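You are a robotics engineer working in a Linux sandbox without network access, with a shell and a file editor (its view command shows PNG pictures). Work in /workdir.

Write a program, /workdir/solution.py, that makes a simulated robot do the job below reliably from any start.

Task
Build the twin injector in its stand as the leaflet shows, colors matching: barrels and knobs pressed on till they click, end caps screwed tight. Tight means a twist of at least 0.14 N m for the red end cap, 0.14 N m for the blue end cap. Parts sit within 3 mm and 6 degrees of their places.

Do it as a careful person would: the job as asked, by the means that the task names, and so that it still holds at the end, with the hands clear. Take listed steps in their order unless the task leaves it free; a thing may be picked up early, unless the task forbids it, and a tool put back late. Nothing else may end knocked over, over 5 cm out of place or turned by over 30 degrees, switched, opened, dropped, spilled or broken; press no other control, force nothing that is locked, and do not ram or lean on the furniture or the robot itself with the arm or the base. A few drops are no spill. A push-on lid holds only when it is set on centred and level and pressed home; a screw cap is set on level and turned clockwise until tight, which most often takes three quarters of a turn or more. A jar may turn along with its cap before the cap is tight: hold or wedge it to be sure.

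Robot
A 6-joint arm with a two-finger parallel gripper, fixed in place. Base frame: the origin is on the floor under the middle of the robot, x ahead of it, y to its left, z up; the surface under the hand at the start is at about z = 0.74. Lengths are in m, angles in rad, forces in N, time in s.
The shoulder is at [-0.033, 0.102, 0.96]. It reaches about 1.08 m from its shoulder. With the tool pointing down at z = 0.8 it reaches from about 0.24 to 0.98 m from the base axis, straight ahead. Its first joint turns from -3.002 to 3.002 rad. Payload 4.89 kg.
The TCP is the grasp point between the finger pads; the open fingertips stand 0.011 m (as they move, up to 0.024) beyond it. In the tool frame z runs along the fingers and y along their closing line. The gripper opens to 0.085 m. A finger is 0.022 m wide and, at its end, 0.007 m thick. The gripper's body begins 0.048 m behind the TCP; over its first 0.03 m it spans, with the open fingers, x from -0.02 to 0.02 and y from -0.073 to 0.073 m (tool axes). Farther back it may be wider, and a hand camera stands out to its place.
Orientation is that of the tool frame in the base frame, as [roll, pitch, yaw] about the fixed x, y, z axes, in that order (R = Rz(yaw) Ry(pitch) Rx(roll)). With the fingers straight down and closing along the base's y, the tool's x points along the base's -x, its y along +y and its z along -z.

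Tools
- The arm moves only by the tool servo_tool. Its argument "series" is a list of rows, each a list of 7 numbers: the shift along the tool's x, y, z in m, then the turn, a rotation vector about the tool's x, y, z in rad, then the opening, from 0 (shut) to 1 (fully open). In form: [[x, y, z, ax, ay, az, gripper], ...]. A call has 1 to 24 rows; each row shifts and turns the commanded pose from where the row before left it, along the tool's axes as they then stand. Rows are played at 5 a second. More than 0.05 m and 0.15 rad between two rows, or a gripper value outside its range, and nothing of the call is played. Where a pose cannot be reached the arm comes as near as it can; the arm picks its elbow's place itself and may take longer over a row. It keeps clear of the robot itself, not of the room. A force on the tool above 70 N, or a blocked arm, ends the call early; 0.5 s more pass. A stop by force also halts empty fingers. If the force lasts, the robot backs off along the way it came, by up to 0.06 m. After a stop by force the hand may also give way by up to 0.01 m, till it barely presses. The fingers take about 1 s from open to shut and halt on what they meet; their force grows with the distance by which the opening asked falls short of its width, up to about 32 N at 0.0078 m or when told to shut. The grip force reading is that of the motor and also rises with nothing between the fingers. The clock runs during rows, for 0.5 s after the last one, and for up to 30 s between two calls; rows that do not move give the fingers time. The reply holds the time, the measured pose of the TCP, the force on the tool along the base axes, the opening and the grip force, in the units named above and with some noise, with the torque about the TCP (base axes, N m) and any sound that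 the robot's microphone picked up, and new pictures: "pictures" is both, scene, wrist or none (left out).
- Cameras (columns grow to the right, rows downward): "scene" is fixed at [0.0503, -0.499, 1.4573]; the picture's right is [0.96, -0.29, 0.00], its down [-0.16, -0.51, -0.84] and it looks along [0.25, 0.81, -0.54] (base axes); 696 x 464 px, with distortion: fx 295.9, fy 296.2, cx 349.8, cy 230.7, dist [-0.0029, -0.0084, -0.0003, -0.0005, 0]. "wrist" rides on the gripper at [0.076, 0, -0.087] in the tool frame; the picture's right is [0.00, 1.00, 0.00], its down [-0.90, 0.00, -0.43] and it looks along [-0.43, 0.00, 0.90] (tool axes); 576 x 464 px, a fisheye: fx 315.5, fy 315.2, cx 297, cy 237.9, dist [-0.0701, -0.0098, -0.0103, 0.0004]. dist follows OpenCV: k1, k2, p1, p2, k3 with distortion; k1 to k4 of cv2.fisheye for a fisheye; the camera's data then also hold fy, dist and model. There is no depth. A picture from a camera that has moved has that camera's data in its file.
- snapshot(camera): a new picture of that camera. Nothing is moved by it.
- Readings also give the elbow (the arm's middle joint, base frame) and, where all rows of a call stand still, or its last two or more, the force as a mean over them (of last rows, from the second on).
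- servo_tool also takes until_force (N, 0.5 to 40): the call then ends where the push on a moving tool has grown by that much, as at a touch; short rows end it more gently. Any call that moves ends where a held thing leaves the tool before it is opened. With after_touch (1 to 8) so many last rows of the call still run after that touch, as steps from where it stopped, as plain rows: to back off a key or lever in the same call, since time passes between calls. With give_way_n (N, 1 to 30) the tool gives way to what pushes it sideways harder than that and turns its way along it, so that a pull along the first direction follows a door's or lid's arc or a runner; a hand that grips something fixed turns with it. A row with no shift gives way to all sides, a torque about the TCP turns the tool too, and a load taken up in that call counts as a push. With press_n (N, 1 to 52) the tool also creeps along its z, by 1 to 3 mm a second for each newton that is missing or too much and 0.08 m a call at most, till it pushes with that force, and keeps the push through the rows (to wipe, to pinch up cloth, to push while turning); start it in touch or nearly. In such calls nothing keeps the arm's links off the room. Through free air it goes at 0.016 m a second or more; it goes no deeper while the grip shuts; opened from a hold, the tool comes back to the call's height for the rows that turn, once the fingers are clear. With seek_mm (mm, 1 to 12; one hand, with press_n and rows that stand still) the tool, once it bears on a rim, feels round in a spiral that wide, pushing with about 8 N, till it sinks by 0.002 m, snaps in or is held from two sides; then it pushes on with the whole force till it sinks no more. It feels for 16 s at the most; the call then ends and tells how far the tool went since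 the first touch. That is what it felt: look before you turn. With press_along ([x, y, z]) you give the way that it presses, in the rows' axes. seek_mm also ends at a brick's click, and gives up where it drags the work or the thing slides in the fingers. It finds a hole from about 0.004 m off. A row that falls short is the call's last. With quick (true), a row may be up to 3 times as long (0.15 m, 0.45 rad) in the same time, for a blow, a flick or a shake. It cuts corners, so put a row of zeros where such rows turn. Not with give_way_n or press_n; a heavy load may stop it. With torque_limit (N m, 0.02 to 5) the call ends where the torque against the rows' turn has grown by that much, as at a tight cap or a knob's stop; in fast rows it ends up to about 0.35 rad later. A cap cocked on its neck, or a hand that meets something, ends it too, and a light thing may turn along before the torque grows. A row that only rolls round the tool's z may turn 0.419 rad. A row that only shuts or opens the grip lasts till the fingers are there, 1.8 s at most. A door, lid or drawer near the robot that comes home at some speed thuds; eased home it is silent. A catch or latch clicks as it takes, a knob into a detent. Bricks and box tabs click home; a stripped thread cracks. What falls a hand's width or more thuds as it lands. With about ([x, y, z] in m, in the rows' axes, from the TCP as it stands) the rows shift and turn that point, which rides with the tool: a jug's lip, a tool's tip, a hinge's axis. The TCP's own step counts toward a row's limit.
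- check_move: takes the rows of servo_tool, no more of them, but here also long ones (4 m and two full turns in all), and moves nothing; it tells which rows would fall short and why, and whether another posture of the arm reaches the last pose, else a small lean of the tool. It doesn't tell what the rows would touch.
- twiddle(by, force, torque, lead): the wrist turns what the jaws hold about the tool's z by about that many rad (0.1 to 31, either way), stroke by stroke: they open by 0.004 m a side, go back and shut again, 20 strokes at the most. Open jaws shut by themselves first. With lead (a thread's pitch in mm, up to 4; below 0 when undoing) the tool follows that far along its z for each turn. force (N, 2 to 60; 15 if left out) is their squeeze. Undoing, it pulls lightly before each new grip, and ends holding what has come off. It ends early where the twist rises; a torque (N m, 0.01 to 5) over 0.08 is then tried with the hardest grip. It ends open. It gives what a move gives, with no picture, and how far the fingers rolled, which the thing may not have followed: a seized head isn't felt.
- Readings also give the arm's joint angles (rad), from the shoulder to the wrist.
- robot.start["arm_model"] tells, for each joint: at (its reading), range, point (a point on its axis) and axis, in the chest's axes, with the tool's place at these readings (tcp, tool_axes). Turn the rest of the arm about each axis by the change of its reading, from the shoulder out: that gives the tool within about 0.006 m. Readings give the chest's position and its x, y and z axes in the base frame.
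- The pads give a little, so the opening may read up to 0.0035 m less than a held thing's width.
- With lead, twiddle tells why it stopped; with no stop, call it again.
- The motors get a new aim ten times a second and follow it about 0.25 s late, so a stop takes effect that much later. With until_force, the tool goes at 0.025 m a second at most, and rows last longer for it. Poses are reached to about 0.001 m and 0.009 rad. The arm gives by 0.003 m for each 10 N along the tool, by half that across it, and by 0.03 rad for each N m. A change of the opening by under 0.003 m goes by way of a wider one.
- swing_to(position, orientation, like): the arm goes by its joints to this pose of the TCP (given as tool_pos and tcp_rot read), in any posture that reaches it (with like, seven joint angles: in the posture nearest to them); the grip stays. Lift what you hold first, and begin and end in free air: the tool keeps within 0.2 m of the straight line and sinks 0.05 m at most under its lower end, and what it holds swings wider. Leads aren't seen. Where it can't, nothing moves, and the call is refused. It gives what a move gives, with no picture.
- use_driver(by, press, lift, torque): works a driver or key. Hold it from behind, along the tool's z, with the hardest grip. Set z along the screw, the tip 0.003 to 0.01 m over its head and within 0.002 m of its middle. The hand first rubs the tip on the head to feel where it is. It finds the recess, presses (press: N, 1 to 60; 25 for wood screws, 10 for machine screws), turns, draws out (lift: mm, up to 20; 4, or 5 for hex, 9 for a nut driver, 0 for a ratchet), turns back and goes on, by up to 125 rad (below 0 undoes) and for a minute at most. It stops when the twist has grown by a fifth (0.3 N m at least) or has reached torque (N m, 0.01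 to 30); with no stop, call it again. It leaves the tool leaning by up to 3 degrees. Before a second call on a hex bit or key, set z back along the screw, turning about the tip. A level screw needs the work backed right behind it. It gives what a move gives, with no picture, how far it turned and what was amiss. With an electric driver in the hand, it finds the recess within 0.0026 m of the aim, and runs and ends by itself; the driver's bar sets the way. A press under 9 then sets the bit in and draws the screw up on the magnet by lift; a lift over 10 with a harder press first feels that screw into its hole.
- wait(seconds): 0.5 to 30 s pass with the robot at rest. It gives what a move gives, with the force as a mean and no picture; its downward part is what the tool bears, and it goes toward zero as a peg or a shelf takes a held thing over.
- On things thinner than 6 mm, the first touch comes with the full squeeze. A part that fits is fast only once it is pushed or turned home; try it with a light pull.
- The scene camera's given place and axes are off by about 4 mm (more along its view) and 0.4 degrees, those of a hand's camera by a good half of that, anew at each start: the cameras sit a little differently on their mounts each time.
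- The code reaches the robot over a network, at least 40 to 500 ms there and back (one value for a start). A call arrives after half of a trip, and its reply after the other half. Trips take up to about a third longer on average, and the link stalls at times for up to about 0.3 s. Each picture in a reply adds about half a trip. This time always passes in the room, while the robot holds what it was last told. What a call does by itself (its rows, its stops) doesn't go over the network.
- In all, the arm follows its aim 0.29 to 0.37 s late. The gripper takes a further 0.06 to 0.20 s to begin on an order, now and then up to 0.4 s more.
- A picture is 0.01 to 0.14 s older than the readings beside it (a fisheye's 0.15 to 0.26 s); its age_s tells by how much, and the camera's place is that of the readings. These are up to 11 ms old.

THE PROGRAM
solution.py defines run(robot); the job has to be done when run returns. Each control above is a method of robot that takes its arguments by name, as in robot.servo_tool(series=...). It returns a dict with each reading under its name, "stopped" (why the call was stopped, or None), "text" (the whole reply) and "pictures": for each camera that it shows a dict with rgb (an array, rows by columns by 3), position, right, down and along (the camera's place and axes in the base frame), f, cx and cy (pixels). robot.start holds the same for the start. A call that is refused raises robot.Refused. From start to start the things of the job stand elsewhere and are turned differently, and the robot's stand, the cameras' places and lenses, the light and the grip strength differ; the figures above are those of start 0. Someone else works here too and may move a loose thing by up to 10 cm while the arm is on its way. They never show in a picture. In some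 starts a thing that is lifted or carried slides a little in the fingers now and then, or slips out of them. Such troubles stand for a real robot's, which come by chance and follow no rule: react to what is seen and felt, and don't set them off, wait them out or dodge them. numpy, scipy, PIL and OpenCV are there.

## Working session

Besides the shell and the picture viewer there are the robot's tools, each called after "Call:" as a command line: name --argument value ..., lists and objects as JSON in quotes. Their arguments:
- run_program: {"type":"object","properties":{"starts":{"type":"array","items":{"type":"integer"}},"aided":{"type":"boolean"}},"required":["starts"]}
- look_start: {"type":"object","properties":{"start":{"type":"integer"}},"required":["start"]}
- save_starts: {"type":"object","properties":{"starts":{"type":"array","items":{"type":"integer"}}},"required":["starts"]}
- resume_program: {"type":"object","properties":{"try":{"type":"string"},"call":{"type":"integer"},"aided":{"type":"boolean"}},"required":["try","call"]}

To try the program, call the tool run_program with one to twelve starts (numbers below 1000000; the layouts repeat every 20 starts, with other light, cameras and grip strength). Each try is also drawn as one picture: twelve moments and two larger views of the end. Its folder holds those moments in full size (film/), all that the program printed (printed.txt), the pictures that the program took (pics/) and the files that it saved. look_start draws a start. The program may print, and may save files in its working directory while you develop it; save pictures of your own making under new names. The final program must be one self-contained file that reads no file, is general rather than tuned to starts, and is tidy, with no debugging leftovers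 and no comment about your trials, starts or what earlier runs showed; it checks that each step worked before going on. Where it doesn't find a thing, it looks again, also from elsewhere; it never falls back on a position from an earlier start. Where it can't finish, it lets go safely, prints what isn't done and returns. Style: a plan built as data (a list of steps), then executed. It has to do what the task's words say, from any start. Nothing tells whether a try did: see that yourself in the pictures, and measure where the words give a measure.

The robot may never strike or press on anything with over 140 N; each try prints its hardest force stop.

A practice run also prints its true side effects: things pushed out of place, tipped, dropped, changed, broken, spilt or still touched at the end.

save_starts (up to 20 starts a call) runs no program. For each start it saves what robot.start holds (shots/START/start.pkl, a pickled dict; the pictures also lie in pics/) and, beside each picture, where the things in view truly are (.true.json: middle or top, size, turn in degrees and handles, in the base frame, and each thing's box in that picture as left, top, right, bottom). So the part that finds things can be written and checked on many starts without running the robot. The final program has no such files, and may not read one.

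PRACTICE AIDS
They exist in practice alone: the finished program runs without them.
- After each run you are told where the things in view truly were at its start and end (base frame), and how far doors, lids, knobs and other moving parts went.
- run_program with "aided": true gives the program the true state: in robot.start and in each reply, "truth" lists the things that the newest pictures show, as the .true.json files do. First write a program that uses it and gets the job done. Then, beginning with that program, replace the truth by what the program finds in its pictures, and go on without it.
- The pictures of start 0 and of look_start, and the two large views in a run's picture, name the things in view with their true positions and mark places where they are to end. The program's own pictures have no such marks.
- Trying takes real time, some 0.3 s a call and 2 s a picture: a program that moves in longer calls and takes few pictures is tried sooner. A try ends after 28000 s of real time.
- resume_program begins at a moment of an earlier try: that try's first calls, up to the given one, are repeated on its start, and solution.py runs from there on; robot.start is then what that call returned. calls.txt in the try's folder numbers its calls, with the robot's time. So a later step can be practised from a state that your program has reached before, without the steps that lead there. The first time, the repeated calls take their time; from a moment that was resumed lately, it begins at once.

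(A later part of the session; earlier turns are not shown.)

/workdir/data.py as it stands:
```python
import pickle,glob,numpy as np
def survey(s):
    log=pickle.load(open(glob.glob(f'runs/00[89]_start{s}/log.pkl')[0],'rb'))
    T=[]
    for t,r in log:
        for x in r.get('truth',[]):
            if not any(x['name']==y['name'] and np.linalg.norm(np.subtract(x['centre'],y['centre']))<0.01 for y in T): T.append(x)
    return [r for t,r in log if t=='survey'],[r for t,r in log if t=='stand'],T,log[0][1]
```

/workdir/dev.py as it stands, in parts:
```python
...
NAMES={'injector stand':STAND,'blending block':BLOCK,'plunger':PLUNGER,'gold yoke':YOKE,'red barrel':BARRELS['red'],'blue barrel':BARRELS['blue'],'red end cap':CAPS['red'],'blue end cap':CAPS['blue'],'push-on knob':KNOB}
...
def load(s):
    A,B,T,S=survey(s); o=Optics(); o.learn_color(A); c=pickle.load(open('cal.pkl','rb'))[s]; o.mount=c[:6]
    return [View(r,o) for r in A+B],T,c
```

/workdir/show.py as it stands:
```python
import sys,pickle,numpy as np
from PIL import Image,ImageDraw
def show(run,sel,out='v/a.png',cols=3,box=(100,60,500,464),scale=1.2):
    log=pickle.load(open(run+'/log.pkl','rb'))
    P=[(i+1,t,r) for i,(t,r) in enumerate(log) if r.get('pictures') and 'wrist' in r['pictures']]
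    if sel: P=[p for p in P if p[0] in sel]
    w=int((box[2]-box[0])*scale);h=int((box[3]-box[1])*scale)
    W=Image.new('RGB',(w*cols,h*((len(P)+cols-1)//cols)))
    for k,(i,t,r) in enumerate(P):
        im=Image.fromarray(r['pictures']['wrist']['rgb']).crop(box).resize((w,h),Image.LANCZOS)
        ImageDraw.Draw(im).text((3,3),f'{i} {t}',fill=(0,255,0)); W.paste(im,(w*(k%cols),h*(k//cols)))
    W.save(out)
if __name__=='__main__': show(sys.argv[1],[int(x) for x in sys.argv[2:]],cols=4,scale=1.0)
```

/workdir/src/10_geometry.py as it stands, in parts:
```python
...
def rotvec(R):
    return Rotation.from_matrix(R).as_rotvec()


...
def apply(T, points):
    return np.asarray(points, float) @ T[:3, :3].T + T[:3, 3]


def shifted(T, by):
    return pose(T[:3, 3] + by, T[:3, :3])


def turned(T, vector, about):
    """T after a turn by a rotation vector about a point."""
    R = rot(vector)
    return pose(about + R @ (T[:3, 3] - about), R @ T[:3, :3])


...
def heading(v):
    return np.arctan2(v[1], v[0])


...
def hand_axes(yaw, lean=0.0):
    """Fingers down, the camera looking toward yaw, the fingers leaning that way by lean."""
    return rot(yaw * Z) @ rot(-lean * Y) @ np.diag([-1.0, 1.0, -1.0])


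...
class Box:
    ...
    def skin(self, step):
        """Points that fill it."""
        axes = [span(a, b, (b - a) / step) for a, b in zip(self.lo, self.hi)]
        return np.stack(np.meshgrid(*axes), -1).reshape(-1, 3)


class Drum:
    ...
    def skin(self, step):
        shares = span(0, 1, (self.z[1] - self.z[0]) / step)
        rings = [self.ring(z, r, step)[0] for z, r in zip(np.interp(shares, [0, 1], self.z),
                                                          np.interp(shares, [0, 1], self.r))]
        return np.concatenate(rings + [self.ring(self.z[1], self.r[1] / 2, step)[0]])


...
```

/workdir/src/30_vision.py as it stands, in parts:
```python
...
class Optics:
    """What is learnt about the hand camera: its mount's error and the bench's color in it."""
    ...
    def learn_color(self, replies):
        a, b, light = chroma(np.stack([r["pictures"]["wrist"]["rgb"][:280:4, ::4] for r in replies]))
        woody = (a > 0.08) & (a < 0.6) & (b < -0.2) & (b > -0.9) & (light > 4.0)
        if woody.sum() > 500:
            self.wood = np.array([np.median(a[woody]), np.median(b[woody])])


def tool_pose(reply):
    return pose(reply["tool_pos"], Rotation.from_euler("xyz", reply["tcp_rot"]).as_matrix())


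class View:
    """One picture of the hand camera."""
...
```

```bash
cd /workdir && mkdir -p ex && cat > ex/base.py <<'EOF'

import pickle
np.set_printoptions(precision=2,suppress=True,linewidth=200)
class Arm:
    def __init__(s,robot):
        s.robot,s.reply=robot,robot.start; s.aim=s.pose; s.opening=1.0 if robot.start['grip_force']<5 else 0.0
        if robot.start['grip_force']<5: s.opening=min(1.0,robot.start['width']/0.085)
        s.log=[]; s.n=0; s.optics=Optics(); s.truth={}
    @property
    def pose(s): return tool_pose(s.reply)
    def note(s,tag):
        r=s.reply; s.n+=1
        s.log.append((tag,r))
        known={'stopped','text','time_s','tool_pos','tcp_rot','force','mean force','moment','width','grip_force','joint angles','elbow',"joints allow a turn about the tool's z of",'chest position','chest axes','truth','pictures'}
        if tag: print(s.n,tag,np.array(r['tool_pos'])*1e3,(rotvec(s.pose[:3,:3]@hand_axes(heading(-s.pose[:3,0])).T)[:2]*1e3).round(),round(np.degrees(heading(-s.pose[:3,0])),1),'F',r.get('mean force',r['force']),'M',r['moment'],'w',r['width'],r['grip_force'],(r['stopped'] or '')[:70],{k:v for k,v in r.items() if k not in known} or '')
    def call(s,rows,tag='',**kw):
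        s.reply=s.robot.servo_tool(series=rows,**kw); s.note(tag); return s.reply
    def tool(s,name,tag,**kw):
        s.reply=getattr(s.robot,name)(**kw); s.note(tag); s.aim=s.pose; return s.reply
    def move(s,T,tag='',hold=0,step=0.045,astep=0.14,pictures='none',**kw):
        a=s.aim; rv=rotvec(a[:3,:3].T@T[:3,:3]); d=T[:3,3]-a[:3,3]
        n=max(1,int(np.ceil(max(np.linalg.norm(d)/step,np.linalg.norm(rv)/astep))))
        rows=[[*map(float,(a[:3,:3]@rot(rv*i/n)).T@d/n),*map(float,rv/n),float(s.opening)] for i in range(n)]+[[0]*6+[s.opening]]*hold
        while rows:
            ch,rows=rows[:24],rows[24:]
            s.call(ch,tag if not rows else '',pictures=pictures if not rows else 'none',**kw)
            if s.reply['stopped']: break
        m=s.pose
        if s.reply['stopped'] or 'press_n' in kw or np.linalg.norm(m[:3,3]-T[:3,3])>0.003: s.aim=m
        else: s.aim=pose(T[:3,3]+0.3*(m[:3,3]-T[:3,3]),rot(0.3*rotvec(m[:3,:3]@T[:3,:3].T))@T[:3,:3])
        return s.reply
    def settle(s,T,points=((0,0,0),),tol=0.0003,tag=''):
        s.move(T); errs=[]
        for i in range(6):
            m=s.pose; e=(apply(T,points)-apply(m,points)); errs.append(np.linalg.norm(e[:,:2],axis=1).max()*1e3)
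            if errs[-1]<tol*1e3 or i==5: break
            dr=rotvec(T[:3,:3]@m[:3,:3].T); dr*=0.7*(np.abs(dr)>0.003)
            c=apply(m,points).mean(0)
            s.move(shifted(turned(s.aim,dr,c),0.7*e.mean(0)))
        print('  settle',tag,np.array(errs))
    def look(s,tag='look'):
        s.call([[0]*6+[s.opening]]*2,tag,pictures='wrist'); return s.view()
    def view(s):
        for x in s.reply.get('truth',[]): s.truth.setdefault(x['name'],[]).append(x)
        return View(s.reply,s.optics)
    def look_from(s,T,tag='look'):
        s.move(T,tag,hold=2,pictures='wrist'); return s.view()
    def grip(s,w,tag='',pictures='none'):
        s.opening=min(1.0,w/0.085); return s.call([[0]*6+[s.opening]]*2,tag,pictures=pictures)
    def dz(s,d,tag='',**kw): return s.move(shifted(s.aim,d*Z),tag=tag,**kw)
    def still(s,n,tag='',**kw):
        s.call([[0]*6+[s.opening]]*n,tag,**kw)
        if 'press_n' in kw: s.aim=s.pose
    def travel(s,T,z=1.03):
        s.dz(max(0,z-s.aim[2,3])); s.move(shifted(T,max(0,z-T[2,3])*Z))
    def show_truth(s):
        for x in s.reply.get('truth',[]):
            if x['foot_top_z'][0]>0.741 or x['name']=='injector stand': print('    T',x['name'],x['centre'],x['yaw'],x['tilt'],x['foot_top_z'])
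def yaw_of(T): return heading(T[:3,0])
def brief(T): return f"{T[:3,3]*1e3} tilt {T[:2,2]*1e3} yaw {np.degrees(yaw_of(T)):.2f}"
def gaze(c,yaw,lean,d):
    R=hand_axes(yaw,lean); al=R@np.array([-0.4293,0,0.9032])
    return pose(np.array(c)-al*d-R@np.array([0.076,0,-0.087]),R)
def az_of(p): return np.arctan2(p[1],p[0]-0.06)
def near_yaw(yaw,ref,period=np.pi): return ref+(yaw-ref+period/2)%period-period/2
def pick(a,shape,T,h,yaw,w,name,sigma=(.005,.005,.0005,.002,.002,.1)):
    G=pose(T[:3,3]+h*Z,hand_axes(yaw)); top=shape.skin[:,2].max()
    over=shifted(G,(max(top-h,0)+0.06)*Z)
    a.travel(over); a.opening=min(1,w/0.085); v=a.look_from(over,name+' over')
    f=fit(shape,T,[v],np.array(sigma)); print('  fit',name,brief(f.pose),round(f.support,2),f.count)
    if shape in (BLOCK,YOKE): yaw=near_yaw(yaw_of(f.pose),yaw,np.pi)
    G=pose(f.pose[:3,3]+h*Z,hand_axes(yaw))
    a.move(shifted(G,0.01*Z)); a.settle(G); a.grip(0,name+' grip')
    H=inv(a.pose)@f.pose
    a.dz(0.06,name+' lift',hold=2,pictures='wrist'); v=a.view()
    g=fit(shape,a.pose@H,[v],np.array([.002,.0005,.001,.003,.02,.003]),axes=a.pose[:3,:3],pivot=inv(H)[:3,3],reaches=(8,4,3))
    H2=inv(a.pose)@g.pose; print('  hand',H[:3,3]*1e3,H[:3,2]*1e3,'->',H2[:3,3]*1e3,H2[:3,2]*1e3,round(g.support,2),g.count)
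    return H,H2
def run(robot):
    a=Arm(robot); a.optics.mount=np.array(MOUNT); a.optics.wood=np.array(WOODC)
    try: go(a,robot)
    finally: pickle.dump(a.log,open('log.pkl','wb'))
EOF
cat > mkex.py <<'EOF'
import sys,glob
from dev import *
s=int(sys.argv[2]);A,B,T,_=survey(s);o=Optics();o.learn_color(A);c=pickle.load(open('cal.pkl','rb'))[s]
src=''.join(open(f).read() for f in sorted(glob.glob('src/[123]*.py')))
K={}
for x in T:
    if x['name'] in NAMES: K.setdefault(x['name'],[]).append([x['centre'][0],x['centre'][1],0.7392,x['yaw']])
src+=f"\nMOUNT={c[:6].tolist()}\nWOODC={o.wood.tolist()}\nKNOWN={K}\n"+"def known(n,i=0):\n    x=KNOWN[n][i]; return pose(x[:3],rot(np.radians(x[3])*Z))\n"+open('ex/base.py').read()+open(sys.argv[1]).read()
open('solution.py','w').write(src)
EOF
cat > ex/m1.py <<'EOF'
def measure(a,shape,T,name,yaws,d=0.22,sigma=(.005,.005,.002,.005,.005,.1),others=()):
    c=apply(T,shape.middle); vs=[]
    for y in yaws:
        vs.append(a.look_from(gaze(c,y,0,d),name)); f=fit(shape,T,vs[-1:],np.array(sigma),others); print('   single',brief(f.pose),round(f.support,2))
    f=fit(shape,T,vs,np.array(sigma),others); print('  measured',name,brief(f.pose),round(f.support,2),f.count); a.show_truth()
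    return f.pose
def go(a,robot):
    S=known('injector stand'); az=az_of(S[:3,3])
    a.travel(gaze(S[:3,3],az-1.5,0,.25))
    S=measure(a,STAND,S,'stand',[az-1.5,az,az+1.5],.25)
    B=known('blending block'); yaw=near_yaw(yaw_of(B),az_of(B[:3,3]))
    H,H2=pick(a,BLOCK,B,0.040,yaw,0.07,'block')
    goal=S@pose([0,0,0.020])@inv(H2)
    a.travel(shifted(goal,0.04*Z)); v=a.look_from(shifted(goal,0.04*Z),'block over stand')
    f=fit(STAND,S,[v],np.array([.003,.003,.0003,.001,.001,.05]),others=[(BLOCK,a.pose@H2)]); print('  stand now',brief(f.pose),f.support,f.count)
    ends=apply(H2,[[-.055,0,.02],[.055,0,.02]])
    a.settle(shifted(goal,0.016*Z),ends); a.look('block at stand')
    a.dz(-0.022,'down',until_force=4,step=0.003); a.still(3,'rest',pictures='wrist')
    if a.pose[2,3]>goal[2,3]+0.004: a.still(8,'press',press_n=5); a.still(3,'rest')
    a.grip(0.06,'open'); a.dz(0.08,'up')
    B=measure(a,BLOCK,S@pose([0,0,0.02]),'block',[az-1.5,az,az+1.5],.2)
    for side,(col,s) in SIDES.items():
        sh=BARRELS[side]; P=known(side+' barrel')
        H,H2=pick(a,sh,P,0.100,az_of(P[:3,3]),0.06,side+' barrel')
        yaw=near_yaw(yaw_of(B),az)
        port=apply(B,[s*0.036,0,0.048])
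        R=hand_axes(yaw); goal=pose(port-R@H2[:3,3],R)
        a.travel(shifted(goal,0.04*Z),1.05); v=a.look_from(shifted(goal,0.03*Z),'over port')
        f=fit(BLOCK,B,[v],np.array([.003,.003,.0003,.001,.001,.05]),others=[(sh,a.pose@H2)]); print('  block now',brief(f.pose),f.support,f.count)
        a.settle(shifted(goal,0.004*Z),[H2[:3,3]]); a.look('at port')
        a.dz(-0.024,'down',until_force=4,step=0.003); a.still(3,'rest')
        if a.pose[2,3]>goal[2,3]-0.003: a.still(24,'seek',press_n=8,seek_mm=3)
        for F in (8,14,20,28,36,44):
            a.still(10,f'press {F}',press_n=F)
            if 'click' in a.reply['text']: print(a.reply['text'][-300:]); break
        a.dz(0.004,'ease',hold=3); a.dz(0.002,'pull',hold=3);a.dz(-0.002,'',hold=3)
        a.grip(0.055,'open'); a.dz(0.08,'up',hold=2,pictures='wrist'); a.show_truth()
    print('B=',B.tolist())
EOF
python3 mkex.py ex/m1.py 17 && python3 -c "exec(open('solution.py').read())"
```

```text
(no output)
```

Call:
run_program --starts '[17]' --aided true

```text
start 17: the program ran to its end; ended at 180 s after 105 calls; force stops 0; side effects: none; picture: runs/010_start17/film.png
truly, at the start (base frame, m): injector stand middle [0.621, -0.052, 0.766], turned 134.0 degrees; blending block middle [0.531, 0.367, 0.764], turned -171.0 degrees; plunger middle [0.677, -0.182, 0.817], turned -41.0 degrees; plunger middle [0.769, 0.065, 0.817], turned 76.0 degrees; gold yoke middle [0.49, 0.081, 0.746], turned -145.0 degrees; red barrel middle [0.638, 0.277, 0.799], turned 178.0 degrees; red end cap middle [0.741, -0.008, 0.749], turned -15.0 degrees; push-on knob middle [0.748, -0.179, 0.752], turned -109.0 degrees; blue barrel middle [0.452, 0.182, 0.799], turned 21.0 degrees; blue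 end cap middle [0.777, -0.073, 0.749], turned -136.0 degrees; push-on knob middle [0.809, 0.134, 0.752], turned 62.0 degrees; barrel board middle [0.361, 0.318, 0.751], turned -45.0 degrees
truly, at the end (base frame, m): injector stand middle [0.621, -0.052, 0.766], turned 134.0 degrees; blending block middle [0.573, 0.339, 0.762], turned 171.0 degrees; plunger middle [0.677, -0.182, 0.817], turned -41.0 degrees; plunger middle [0.769, 0.065, 0.817], turned 76.0 degrees; gold yoke middle [0.49, 0.081, 0.746], turned -145.0 degrees; red barrel middle [0.606, -0.043, 0.79], turned 72.0 degrees; red end cap middle [0.741, -0.008, 0.749], turned -15.0 degrees; push-on knob middle [0.748, -0.179, 0.752], turned -109.0 degrees; blue barrel middle [0.618, -0.056, 0.823], turned -53.0 degrees; blue end cap middle [0.777, -0.073, 0.749], turned -136.0 degrees; push-on knob middle [0.809, 0.134, 0.752], turned 62.0 degrees; barrel board middle [0.361, 0.318, 0.751], turned -45.0 degrees
6] tilt [1.09 2.24] yaw 134.97 0.023206869140267372 124
  settle  [2.46 1.93 1.05 1.04 1.04 1.22]
91 at port [590.9 -27.6 906.9] [-1.  4.] -45.8 F [0.46, -0.35, -0.03] M [0.0, -0.05, 0.0] w 0.0368 34.2  
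92 down [591.7 -28.8 905.5] [-1.  1.] -45.8 F [0.2, -1.1, -1.4] M [0.0, 0.0, 0.01] w 0.0368 34.2 stopped in row 3: the force on the tool changed by as much as was aske {'stopped in row 3': "the force on the tool changed by as much as was asked; the commanded pose now lies on the row's line, as far along as the tool got"}
93 rest [591.8 -28.9 905.7] [-1.  1.] -45.8 F [0.07, 0.16, -1.22] M [0.01, 0.01, 0.0] w 0.0368 34.5  
94 seek [592.8 -29.2 898.2] [-15. -15.] -45.8 F [0.69, -0.15, 5.03] M [0.01, -0.05, -0.06] w 0.0368 34.2 stopped in row 23: it sank and bears again, or is held from two sides; {'the tool went since the first touch': [0.0013, -0.0001, -0.0047], 'stopped in row 23': 'it sank and bears again, or is held from two sides; the commanded pose is now the measured one'}
95 press 8 [593.8 -29.3 896.1] [-21. -19.] -45.9 F [0.49, -0.42, 4.81] M [-0.13, -0.08, 0.0] w 0.0368 33.9  
96 press 14 [593.8 -29.6 881.2] [-19. -21.] -45.8 F [0.62, -0.15, 4.98] M [-0.11, -0.16, -0.01] w 0.0368 33.7  
97 press 20 [595.  -30.7 859.8] [-20. -25.] -45.9 F [0.86, -0.39, 6.55] M [-0.08, -0.13, -0.04] w 0.0368 33.8  
98 press 28 [597.  -31.4 850. ] [-23. -30.] -45.9 F [3.28, -1.98, 20.05] M [-0.22, -0.24, -0.02] w 0.0368 34.0  
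99 press 36 [596.2 -32.2 827.8] [-20. -22.] -45.9 F [1.52, -2.57, 22.39] M [-0.04, 0.06, 0.0] w 0.0368 33.7  
100 press 44 [596.4 -33.4 821.3] [-18. -12.] -45.8 F [-2.64, -5.11, 38.37] M [0.11, 0.52, 0.06] w 0.0379 34.1  
101 ease [596.4 -33.2 821.3] [-18. -12.] -45.8 F [0.93, -6.17, 32.37] M [0.1, 0.45, 0.09] w 0.0379 34.2  
102 pull [596.5 -33.2 821.3] [-16. -13.] -45.8 F [0.18, -4.69, 31.02] M [0.12, 0.4, 0.06] w 0.0379 33.8  
104 open [596.7 -33.  821.5] [-18.  -9.] -45.7 F [0.16, 0.06, -0.05] M [0.03, 0.01, -0.01] w 0.0554 0.0  
105 up [594.3 -33.  885.3] [-14. -16.] -45.7 F [-0.24, 0.1, 0.36] M [0.02, 0.03, 0.02] w 0.0554 0.0  
    T injector stand [0.621, -0.052, 0.766] 134.0 0 [0.74, 0.792]
    T blue barrel [0.618, -0.056, 0.823] -53.0 62 [0.777, 0.869]
B= [[-0.6981325117466032, -0.7159676946480003, 0.001120831301927201, 0.6166385883526632], [0.7159681075058261, -0.6981294202443766, 0.0022319551466728612, -0.05203569586099734], [-0.0008155224739149198, 0.0023606799187265914, 0.9999968810518443, 0.7560574925833616], [0.0, 0.0, 0.0, 1.0]]
```

```bash
cd /workdir && cut -c1-200 runs/010_start17/printed.txt | head -60; rm -f v/*; python3 show.py runs/010_start17
```

```text
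3 stand [620.9 -19.  903.1] [-2. -2.] -91.3 F [0.63, -0.17, -0.56] M [-0.01, 0.0, 0.01] w 0.0852 0.1  
   single [621.32 -51.24 742.97] tilt [5.67 1.57] yaw 134.07 0.74
4 stand [589.6 -49.3 903.7] [ 4. -0.] -5.5 F [-0.23, -0.29, -0.02] M [0.02, -0.01, 0.03] w 0.0852 0.0  
   single [620.68 -51.72 741.32] tilt [-2.59 -1.28] yaw 133.97 0.73
5 stand [616.5 -83.4 902.1] [2. 1.] 80.7 F [0.05, -0.11, 0.22] M [-0.01, 0.02, 0.01] w 0.0852 0.0  
   single [620.88 -51.56 741.54] tilt [-0.68 -1.42] yaw 134.05 0.82
  measured stand [620.86 -51.61 741.66] tilt [0.24 2.01] yaw 133.96 0.72 1255
    T injector stand [0.621, -0.052, 0.766] 134.0 0 [0.74, 0.792]
8 block over [531.4 367.4 845. ] [ 2. -2.] 8.9 F [0.21, 0.19, -0.41] M [0.02, 0.01, 0.01] w 0.0705 0.0  
  fit block [531.99 362.48 739.21] tilt [-0.01 -0.01] yaw -179.81 0.02 536
  settle  [1.76 1.6  0.96 0.83 1.   0.5 ]
16 block grip [532.3 362.6 780.4] [ 8. -2.] 0.2 F [0.95, 0.18, 5.14] M [0.01, 0.01, 0.01] w 0.034 15.7 stopped in row 1: the held thing left the tool; the commanded pose is  {'stopped in row 1': 'the 
17 block lift [532.1 362.8 794.9] [6. 0.] 0.2 F [0.1, 0.3, 0.6] M [0.01, 0.03, 0.01] w 0.034 15.5 stopped in row 3: the held thing left the tool; the commanded pose is  {'stopped in row 3': 'the held 
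  hand [ 0.39 -0.43 41.18] [  -1.99    7.58 -999.97] -> [ 1.86 -0.39 41.48] [   1.01    7.57 -999.97] 0.01 441
20 block over stand [619.3 -50.7 844.7] [  5. -10.] -46.0 F [0.37, 0.04, -0.64] M [0.02, 0.01, 0.0] w 0.034 16.0  
  stand now [620.99 -51.85 741.51] tilt [0.29 1.94] yaw 134.07 0.8115596175193787 382
  settle  [2.17 1.17 1.27 0.8  0.66 0.52]
27 block at stand [622.  -53.1 819.4] [ 1. -1.] -46.0 F [0.27, -0.11, -0.03] M [-0.04, 0.02, 0.0] w 0.034 15.2  
28 down [622.7 -52.7 798.2] [ 1. -1.] -46.0 F [0.4, -0.2, 0.7] M [0.01, 0.01, -0.02] w 0.034 15.4  
29 rest [622.6 -52.7 798.3] [ 1. -1.] -46.0 F [0.04, 0.05, 0.25] M [-0.01, 0.01, -0.03] w 0.034 15.5  
30 open [622.6 -52.7 798.3] [ 1. -1.] -46.0 F [-0.07, -0.32, 0.1] M [-0.03, -0.02, -0.04] w 0.0599 0.4  
31 up [620.9 -53.6 878. ] [ 1. -4.] -45.9 F [-0.7, -0.3, 0.3] M [-0.01, 0.0, 0.0] w 0.0599 0.1  
32 block [621.8 -40.8 878.3] [-2. -1.] -91.2 F [0.06, -0.07, 0.22] M [-0.03, 0.01, -0.03] w 0.0599 0.1  
   single [616.57 -48.68 760.09] tilt [0.5  1.46] yaw 134.29 0.17
33 block [611.5 -50.4 879.4] [ 3. -2.] -5.4 F [0.13, -0.18, 0.19] M [0.0, -0.01, 0.0] w 0.0599 0.1  
   single [613.81 -49.06 760.41] tilt [0.17 1.68] yaw 135.63 0.07
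34 block [619.6 -62.  878.8] [3. 6.] 80.7 F [-0.2, -0.01, 0.05] M [0.03, 0.0, 0.02] w 0.0599 0.0  
   single [620.32 -58.06 761.09] tilt [0.11 2.04] yaw 134.23 0.07
  measured block [616.64 -52.04 756.06] tilt [1.12 2.23] yaw 134.28 0.07 1564
    T injector stand [0.621, -0.052, 0.766] 134.0 0 [0.74, 0.792]
37 red barrel over [636.8 276.5 917.7] [-2.  0.] 25.7 F [0.48, -0.12, -0.58] M [-0.03, 0.02, 0.01] w 0.0599 0.0  
  fit red barrel [637.73 277.1  739.1 ] tilt [-0.45 -0.2 ] yaw 178.01 0.89 170
  settle  [0.62 1.67 1.09 0.7  0.7  0.81]
45 red barrel grip [637.7 276.3 839.6] [-1. -1.] 25.4 F [-0.07, -0.25, 0.13] M [0.0, 0.02, -0.01] w 0.0373 33.6  
46 red barrel lift [639.8 278.3 900.2] [-2.  1.] 25.4 F [-0.03, -0.21, -1.02] M [-0.02, 0.0, -0.04] w 0.0373 34.2  
  hand [ -0.37   0.88 100.5 ] [    0.5     -1.58 -1000.  ] -> [ -0.79   0.77 100.61] [   2.58   -4.25 -999.99] 0.84 189
49 over port [641.8 -76.8 936.9] [-1. -2.] -45.7 F [0.5, -0.28, -1.68] M [-0.02, 0.02, 0.04] w 0.0373 33.6  
  block now [615.99 -51.17 756.06] tilt [1.1  2.24] yaw 134.83 0.011263763532042503 314
  settle  [2.31 0.48 0.42 0.94 1.57 0.84]
56 at port [639.7 -77.7 908.4] [-1. -2.] -45.7 F [0.05, -0.04, -1.38] M [-0.02, 0.02, 0.02] w 0.0373 33.7  
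57 down [638.7 -78.  885.2] [-1. -2.] -45.7 F [0.1, 0.5, -1.1] M [0.03, 0.01, -0.01] w 0.0373 33.3  
58 rest [638.8 -78.1 885.1] [-1. -2.] -45.7 F [0.1, -0.32, -1.2] M [0.0, -0.02, 0.02] w 0.0373 34.1  
59 press 8 [639.3 -78.  879.4] [-1.  1.] -45.7 F [-1.29, 0.67, 5.46] M [0.06, 0.12, 0.01] w 0.0373 33.9  
60 press 14 [639.6 -78.  879.4] [-6. -4.] -45.7 F [-1.55, 0.48, 12.05] M [-0.06, 0.08, -0.01] w 0.0373 33.9  
61 press 20 [639.9 -77.9 875.8] [-2. -5.] -45.7 F [-1.58, 1.05, 16.53] M [0.02, 0.02, 0.0] w 0.0366 34.7  
62 press 28 [639.7 -78.3 867.2] [ 0. -5.] -45.7 F [-3.2, 2.16, 21.59] M [0.17, 0.17, 0.02] w 0.0366 33.7  
63 press 36 [639.8 -78.1 867.1] [-5. -7.] -45.7 F [-4.95, 2.79, 33.5] M [0.03, 0.16, 0.0] w 0.0366 34.1  
64 press 44 [640.2 -78.2 867.1] [-7. -9.] -45.7 F [-6.23, 2.95, 41.73] M [0.03, 0.25, -0.01] w 0.0366 33.6  
65 ease [640.2 -78.4 867.1] [ -5. -10.] -45.7 F [-5.13, 1.62, 34.28] M [-0.03, 0.2, 0.02] w 0.0366 33.5  
66 pull [640.3 -78.7 867. ] [ -4. -12.] -45.7 F [-3.78, 1.68, 30.86] M [-0.05, 0.15, -0.01] w 0.0366 34.1  
68 open [641.3 -78.3 867.3] [ -5. -10.] -45.7 F [0.37, -0.23, -0.04] M [-0.03, 0.0, -0.01] w 0.0546 0.0  
69 up [641.4 -78.6 933.7] [-1.  4.] -45.7 F [-0.95, 0.0, 0.54] M [-0.01, -0.02, -0.02] w 0.0546 0.0  
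    T injector stand [0.621, -0.052, 0.766] 134.0 0 [0.74, 0.792]
72 blue barrel over [453.  181.4 915.6] [1. 1.] 25.1 F [0.57, 0.15, -0.41] M [0.01, 0.02, 0.02] w 0.0608 0.0  
  fit blue barrel [451.57 182.52 739.27] tilt [-0.17 -0.03] yaw 21.00 0.74 171
  settle  [0.44 0.53 0.53 0.39 0.63 0.5 ]
80 blue barrel grip [451.9 182.6 839.5] [-3. -2.] 25.1 F [0.28, -0.37, -0.01] M [-0.02, 0.03, 0.03] w 0.0377 33.7  
81 blue barrel lift [449.3 180.2 898.9] [-1. -1.] 25.1 F [-0.45, -0.03, -0.66] M [0.0, -0.01, -0.01] w 0.0377 33.3  
  hand [  0.33   0.42 100.23] [   0.17   -3.55 -999.99] -> [  0.19   0.63 100.34] [    2.18    -1.54 -1000.  ] 0.46 197
84 over port [588.8 -22.8 933.4] [2. 1.] -45.9 F [-0.02, 0.08, -1.85] M [-0.02, -0.02, 0.01] w 0.0377 33.9  
```

View /workdir/v/a.png

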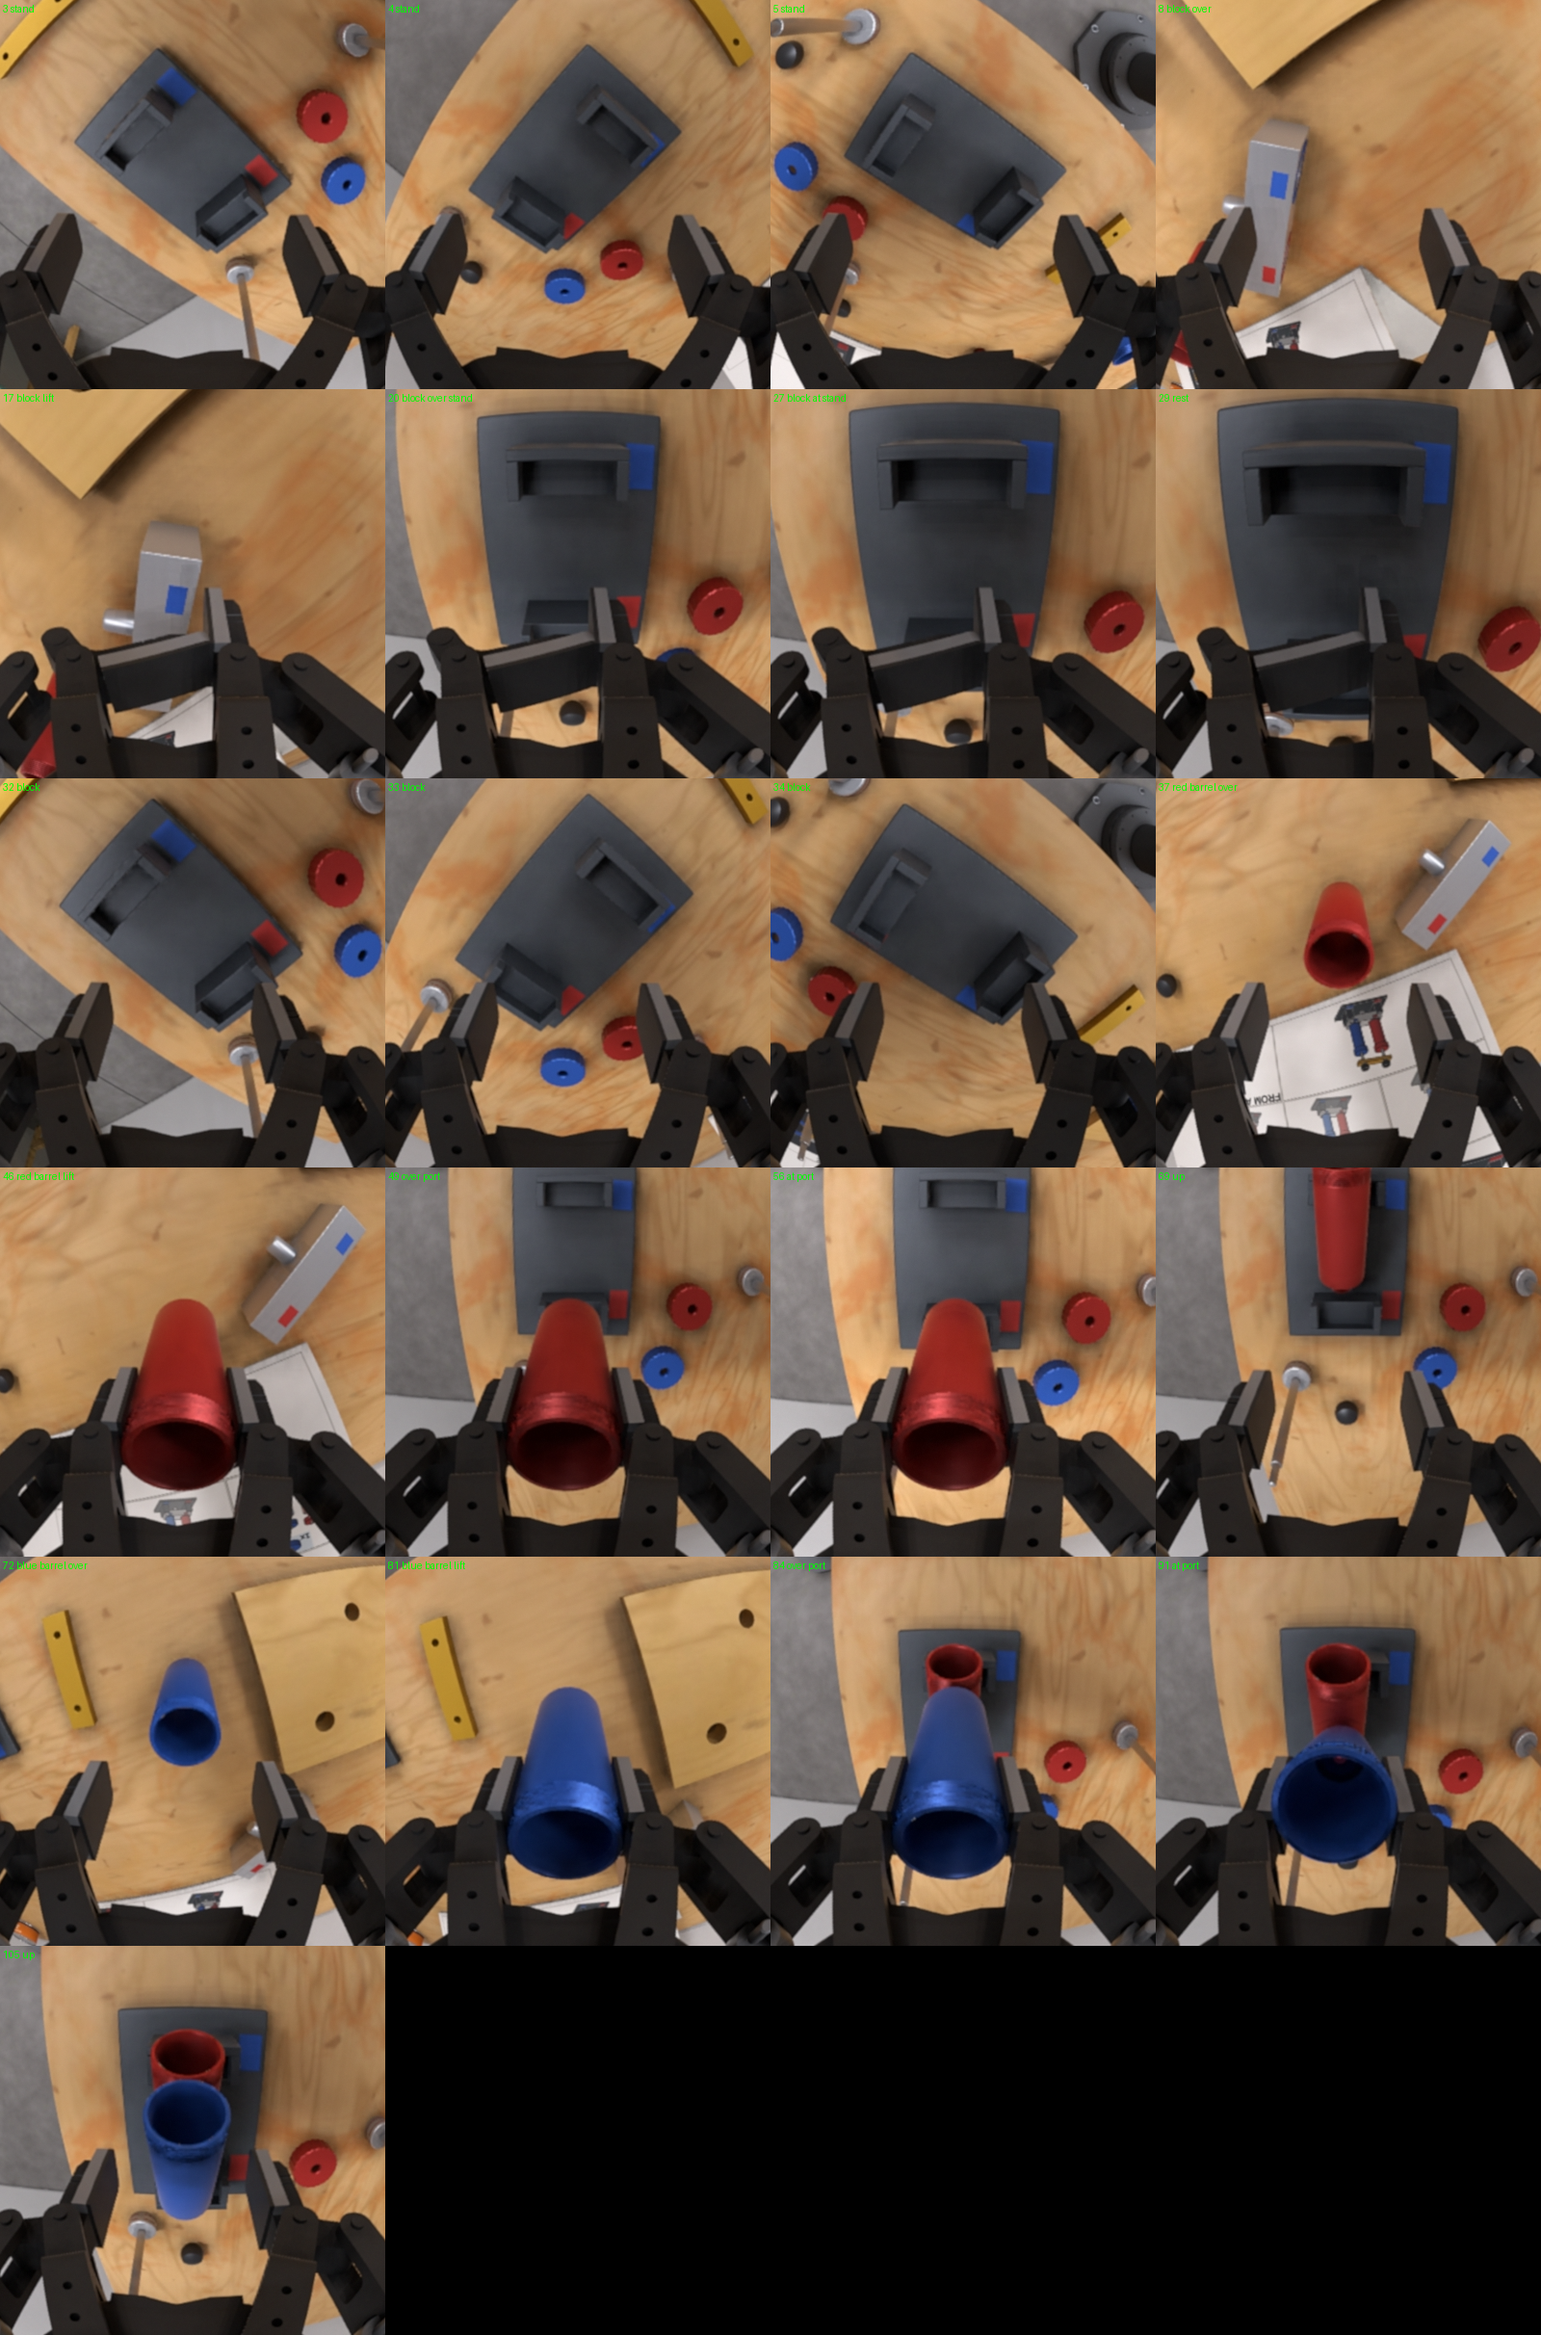

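```bash
cd /workdir && cat > t1.py <<'EOF'
from dev import *
L=pickle.load(open('runs/010_start17/log.pkl','rb'))
for i,(t,r) in enumerate(L):
    if 20<=i+1<=29 or 37<=i+1<=58 or 73<=i+1<=80:
        P=tool_pose(r); print(i+1,t,r['time_s'],P[:3,3]*1e3,rotvec(P[:3,:3]@hand_axes(0).T)[2].round(4),(P[:2,2]*1e3).round(1),(np.array(r['joint angles'])*1e3).round())
print(L[20][1]['text'])
EOF
python3 t1.py
```

```text
20 block over stand 37.2 [619.3 -50.7 844.7] -0.8026 [9.7 5.2] [-335.  380.    0. 1946. 2334. 1564.  468.]
21  38.3 [622.8 -54.8 818.5] -0.8016 [1.1 1.1] [-337.  436.    0. 1948. 2384. 1569.  464.]
22  39.2 [623.2 -53.5 818.4] -0.8026 [1.1 1.1] [-335.  436.    0. 1946. 2384. 1569.  468.]
23  40.1 [623.2 -53.5 818.5] -0.8006 [7.6 4.5] [-337.  435.    0. 1951. 2393. 1564.  464.]
24  41.1 [622.9 -52.7 818.5] -0.8026 [9.7 5.2] [-337.  435.    0. 1953. 2395. 1564.  466.]
25  42.0 [621.9 -53.2 818.6] -0.8026 [1.1 1.1] [-335.  435.    0. 1950. 2386. 1569.  468.]
26  42.9 [622.  -53.1 819.5] -0.8026 [1.1 1.1] [-335.  433.    0. 1950. 2384. 1569.  468.]
27 block at stand 44.0 [622.  -53.1 819.4] -0.8026 [1.1 1.1] [-335.  433.    0. 1950. 2384. 1569.  468.]
28 down 46.5 [622.7 -52.7 798.2] -0.8026 [1.1 1.1] [-333.  475.    0. 1960. 2435. 1569.  468.]
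29 rest 47.8 [622.6 -52.7 798.3] -0.8026 [1.1 1.1] [-333.  475.    0. 1960. 2435. 1569.  468.]
37 red barrel over 65.9 [636.8 276.5 917.7] 0.4486 [-0.2 -1.9] [ 237.  438.    0. 1625. 2061. 1573. -211.]
38  67.2 [634.9 275.  851.5] 0.4486 [-0.2 -1.9] [ 236.  517.    0. 1698. 2215. 1573. -213.]
39  68.2 [638.2 277.5 838.4] 0.4486 [-0.2 -1.9] [ 237.  545.    0. 1695. 2239. 1573. -211.]
40  69.1 [639.2 277.9 838.3] 0.4486 [-0.2 -1.9] [ 237.  546.    0. 1693. 2238. 1573. -209.]
41  70.0 [638.8 276.9 838.3] 0.4486 [ 0.7 -1.4] [ 236.  545.    0. 1696. 2239. 1573. -211.]
42  71.0 [638.3 277.5 838.4] 0.4486 [-0.2 -1.9] [ 237.  545.    0. 1696. 2239. 1573. -211.]
43  71.9 [638.3 277.5 838.4] 0.4486 [-0.2 -1.9] [ 237.  545.    0. 1696. 2239. 1573. -211.]
44  72.8 [637.7 276.3 839.4] 0.4486 [-0.2 -1.9] [ 236.  541.    0. 1698. 2239. 1573. -213.]
45 red barrel grip 74.6 [637.7 276.3 839.6] 0.4426 [ 0.7 -1.4] [ 236.  541.    0. 1698. 2238. 1573. -208.]
46 red barrel lift 76.1 [639.8 278.3 900.2] 0.4426 [-1.1 -2.3] [ 239.  466.    0. 1632. 2098. 1573. -206.]
47  77.8 [ 635.3  278.6 1049.3] 0.4426 [-1.1 -2.3] [ 241.  333.    0. 1417. 1751. 1573. -204.]
48  80.3 [ 643.5  -79.7 1048. ] -0.7996 [-0.9  6.1] [-368.  216.    0. 1573. 1784. 1566.  431.]
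49 over port 82.0 [641.8 -76.8 936.9] -0.7976 [ 1.8 -1. ] [-361.  302.    0. 1766. 2070. 1573.  436.]
50  83.1 [642.8 -77.1 911.4] -0.7976 [ 1.8 -1. ] [-361.  335.    0. 1794. 2131. 1573.  436.]
51  84.0 [641.  -77.7 907.7] -0.7976 [ 1.8 -1. ] [-363.  337.    0. 1805. 2142. 1571.  435.]
52  85.0 [640.8 -77.9 908.6] -0.7976 [ 1.8 -1. ] [-363.  335.    0. 1803. 2140. 1573.  435.]
53  85.9 [640.1 -78.4 908. ] -0.7976 [ 1.8 -1. ] [-365.  333.    0. 1806. 2142. 1573.  433.]
54  86.8 [640.  -76.1 907.7] -0.7976 [ 1.8 -1. ] [-361.  333.    0. 1808. 2143. 1573.  436.]
55  87.8 [639.7 -77.6 908.4] -0.7976 [ 1.8 -1. ] [-363.  333.    0. 1806. 2142. 1571.  435.]
56 at port 88.9 [639.7 -77.7 908.4] -0.7976 [ 1.8 -1. ] [-363.  333.    0. 1806. 2142. 1573.  435.]
57 down 91.5 [638.7 -78.  885.2] -0.7976 [ 1.8 -1. ] [-365.  363.    0. 1834. 2199. 1573.  433.]
58 rest 92.9 [638.8 -78.1 885.1] -0.7976 [ 1.8 -1. ] [-365.  363.    0. 1836. 2199. 1573.  433.]
73  124.7 [450.5 181.4 846. ] 0.4376 [-0.7  1.4] [ 119.  119.    0. 2300. 2417. 1571. -319.]
74  125.6 [452.  182.4 839.4] 0.4306 [ 3.2 -6.9] [ 124.  138.    0. 2304. 2443. 1578. -307.]
75  126.5 [452.  182.2 839.5] 0.4306 [-1.5  3.3] [ 119.  138.    0. 2304. 2440. 1567. -312.]
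76  127.5 [452.  182.2 839.5] 0.4306 [-1.5  3.3] [ 119.  138.    0. 2304. 2440. 1567. -312.]
77  128.4 [451.9 182.3 839.5] 0.4386 [ 2.4 -5.1] [ 124.  138.    0. 2304. 2443. 1576. -314.]
78  129.4 [451.8 183.1 839.3] 0.4386 [-1.5  3.3] [ 120.  138.    0. 2304. 2440. 1567. -318.]
79  130.4 [451.7 183.  839.3] 0.4386 [-1.5  3.3] [ 120.  138.    0. 2304. 2440. 1567. -318.]
80 blue barrel grip 132.1 [451.9 182.6 839.5] 0.4376 [ 1.5 -3.3] [ 122.  138.    0. 2304. 2442. 1574. -316.]
time_s: 38.3
tool_pos: [0.6228, -0.0548, 0.8185]
tcp_rot: [3.14, 0.0, 2.34]
force: [0.9, -0.8, -0.2]
moment: [-0.02, -0.01, 0.01]
width: 0.034
grip_force: 15.3
joint angles: [-0.337, 0.436, 0.0, 1.948, 2.384, 1.569, 0.464]
elbow: [0.2309, -0.051, 1.344]
joints allow a turn about the tool's z of: [2.443, -3.491]
chest position: [-0.0, -0.0, 0.9601]
chest axes: [[1.0, 0.0, 0.0], [0.0, 1.0, 0.0], [0.0, 0.0, 1.0]]
```

```bash
cd /workdir && cat > ex/q1.py <<'EOF'
def go(a,robot):
    out=[]; C=a.pose
    def to(T,tag):
        nonlocal C
        rv=rotvec(C[:3,:3].T@T[:3,:3]); d=T[:3,3]-C[:3,3]
        n=max(1,int(np.ceil(max(np.linalg.norm(d)/.045,np.linalg.norm(rv)/.14))))
        rows=[[*map(float,(C[:3,:3]@rot(rv*i/n)).T@d/n),*map(float,rv/n),1.0] for i in range(n)]
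        r=robot.servo_tool(series=rows,pictures='none'); C=T; out.append((tag,T,tool_pose(r),r['joint angles']))
    T=pose([0.6,0.0,1.02],hand_axes(0.5)); to(T,'go')
    for ax in range(3):
        for k in list(range(1,11))+list(range(9,-1,-1)): to(shifted(T,k*0.0003*np.eye(3)[ax]),f'p{ax}')
    for ax in range(3):
        for k in list(range(1,9))+list(range(7,-1,-1)): to(turned(T,k*0.0025*np.eye(3)[ax],T[:3,3]),f'r{ax}')
    for k in range(1,21): to(shifted(T,-k*0.004*Z),'down')
    g=np.random.default_rng(0)
    for k in range(25): to(pose([0.6+g.uniform(-.1,.1),g.uniform(-.1,.1),1.03+g.uniform(-.03,.03)],hand_axes(g.uniform(-.5,.5))),'rand')
    pickle.dump(out,open('q.pkl','wb'))
EOF
python3 mkex.py ex/q1.py 17
```

```text
(no output)
```

Call:
run_program --starts '[17]' --aided true

```text
start 17: the program ran to its end; ended at 159 s after 154 calls; force stops 0; side effects: none; picture: runs/011_start17/film.png
truly, at the start (base frame, m): injector stand middle [0.621, -0.052, 0.766], turned 134.0 degrees; blending block middle [0.531, 0.367, 0.764], turned -171.0 degrees; plunger middle [0.677, -0.182, 0.817], turned -41.0 degrees; plunger middle [0.769, 0.065, 0.817], turned 76.0 degrees; gold yoke middle [0.49, 0.081, 0.746], turned -145.0 degrees; red barrel middle [0.638, 0.277, 0.799], turned 178.0 degrees; red end cap middle [0.741, -0.008, 0.749], turned -15.0 degrees; push-on knob middle [0.748, -0.179, 0.752], turned -109.0 degrees; blue barrel middle [0.452, 0.182, 0.799], turned 21.0 degrees; blue end cap middle [0.777, -0.073, 0.749], turned -136.0 degrees; push-on knob middle [0.809, 0.134, 0.752], turned 62.0 degrees; barrel board middle [0.361, 0.318, 0.751], turned -45.0 degrees
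truly, at the end (base frame, m): injector stand middle [0.621, -0.052, 0.766], turned 134.0 degrees; blending block middle [0.531, 0.367, 0.764], turned -171.0 degrees; plunger middle [0.677, -0.182, 0.817], turned -41.0 degrees; plunger middle [0.769, 0.065, 0.817], turned 76.0 degrees; gold yoke middle [0.49, 0.081, 0.746], turned -145.0 degrees; red barrel middle [0.638, 0.277, 0.799], turned 178.0 degrees; red end cap middle [0.741, -0.008, 0.749], turned -15.0 degrees; push-on knob middle [0.748, -0.179, 0.752], turned -109.0 degrees; blue barrel middle [0.452, 0.182, 0.799], turned 21.0 degrees; blue end cap middle [0.777, -0.073, 0.749], turned -136.0 degrees; push-on knob middle [0.809, 0.134, 0.752], turned 62.0 degrees; barrel board middle [0.361, 0.318, 0.751], turned -45.0 degrees
```

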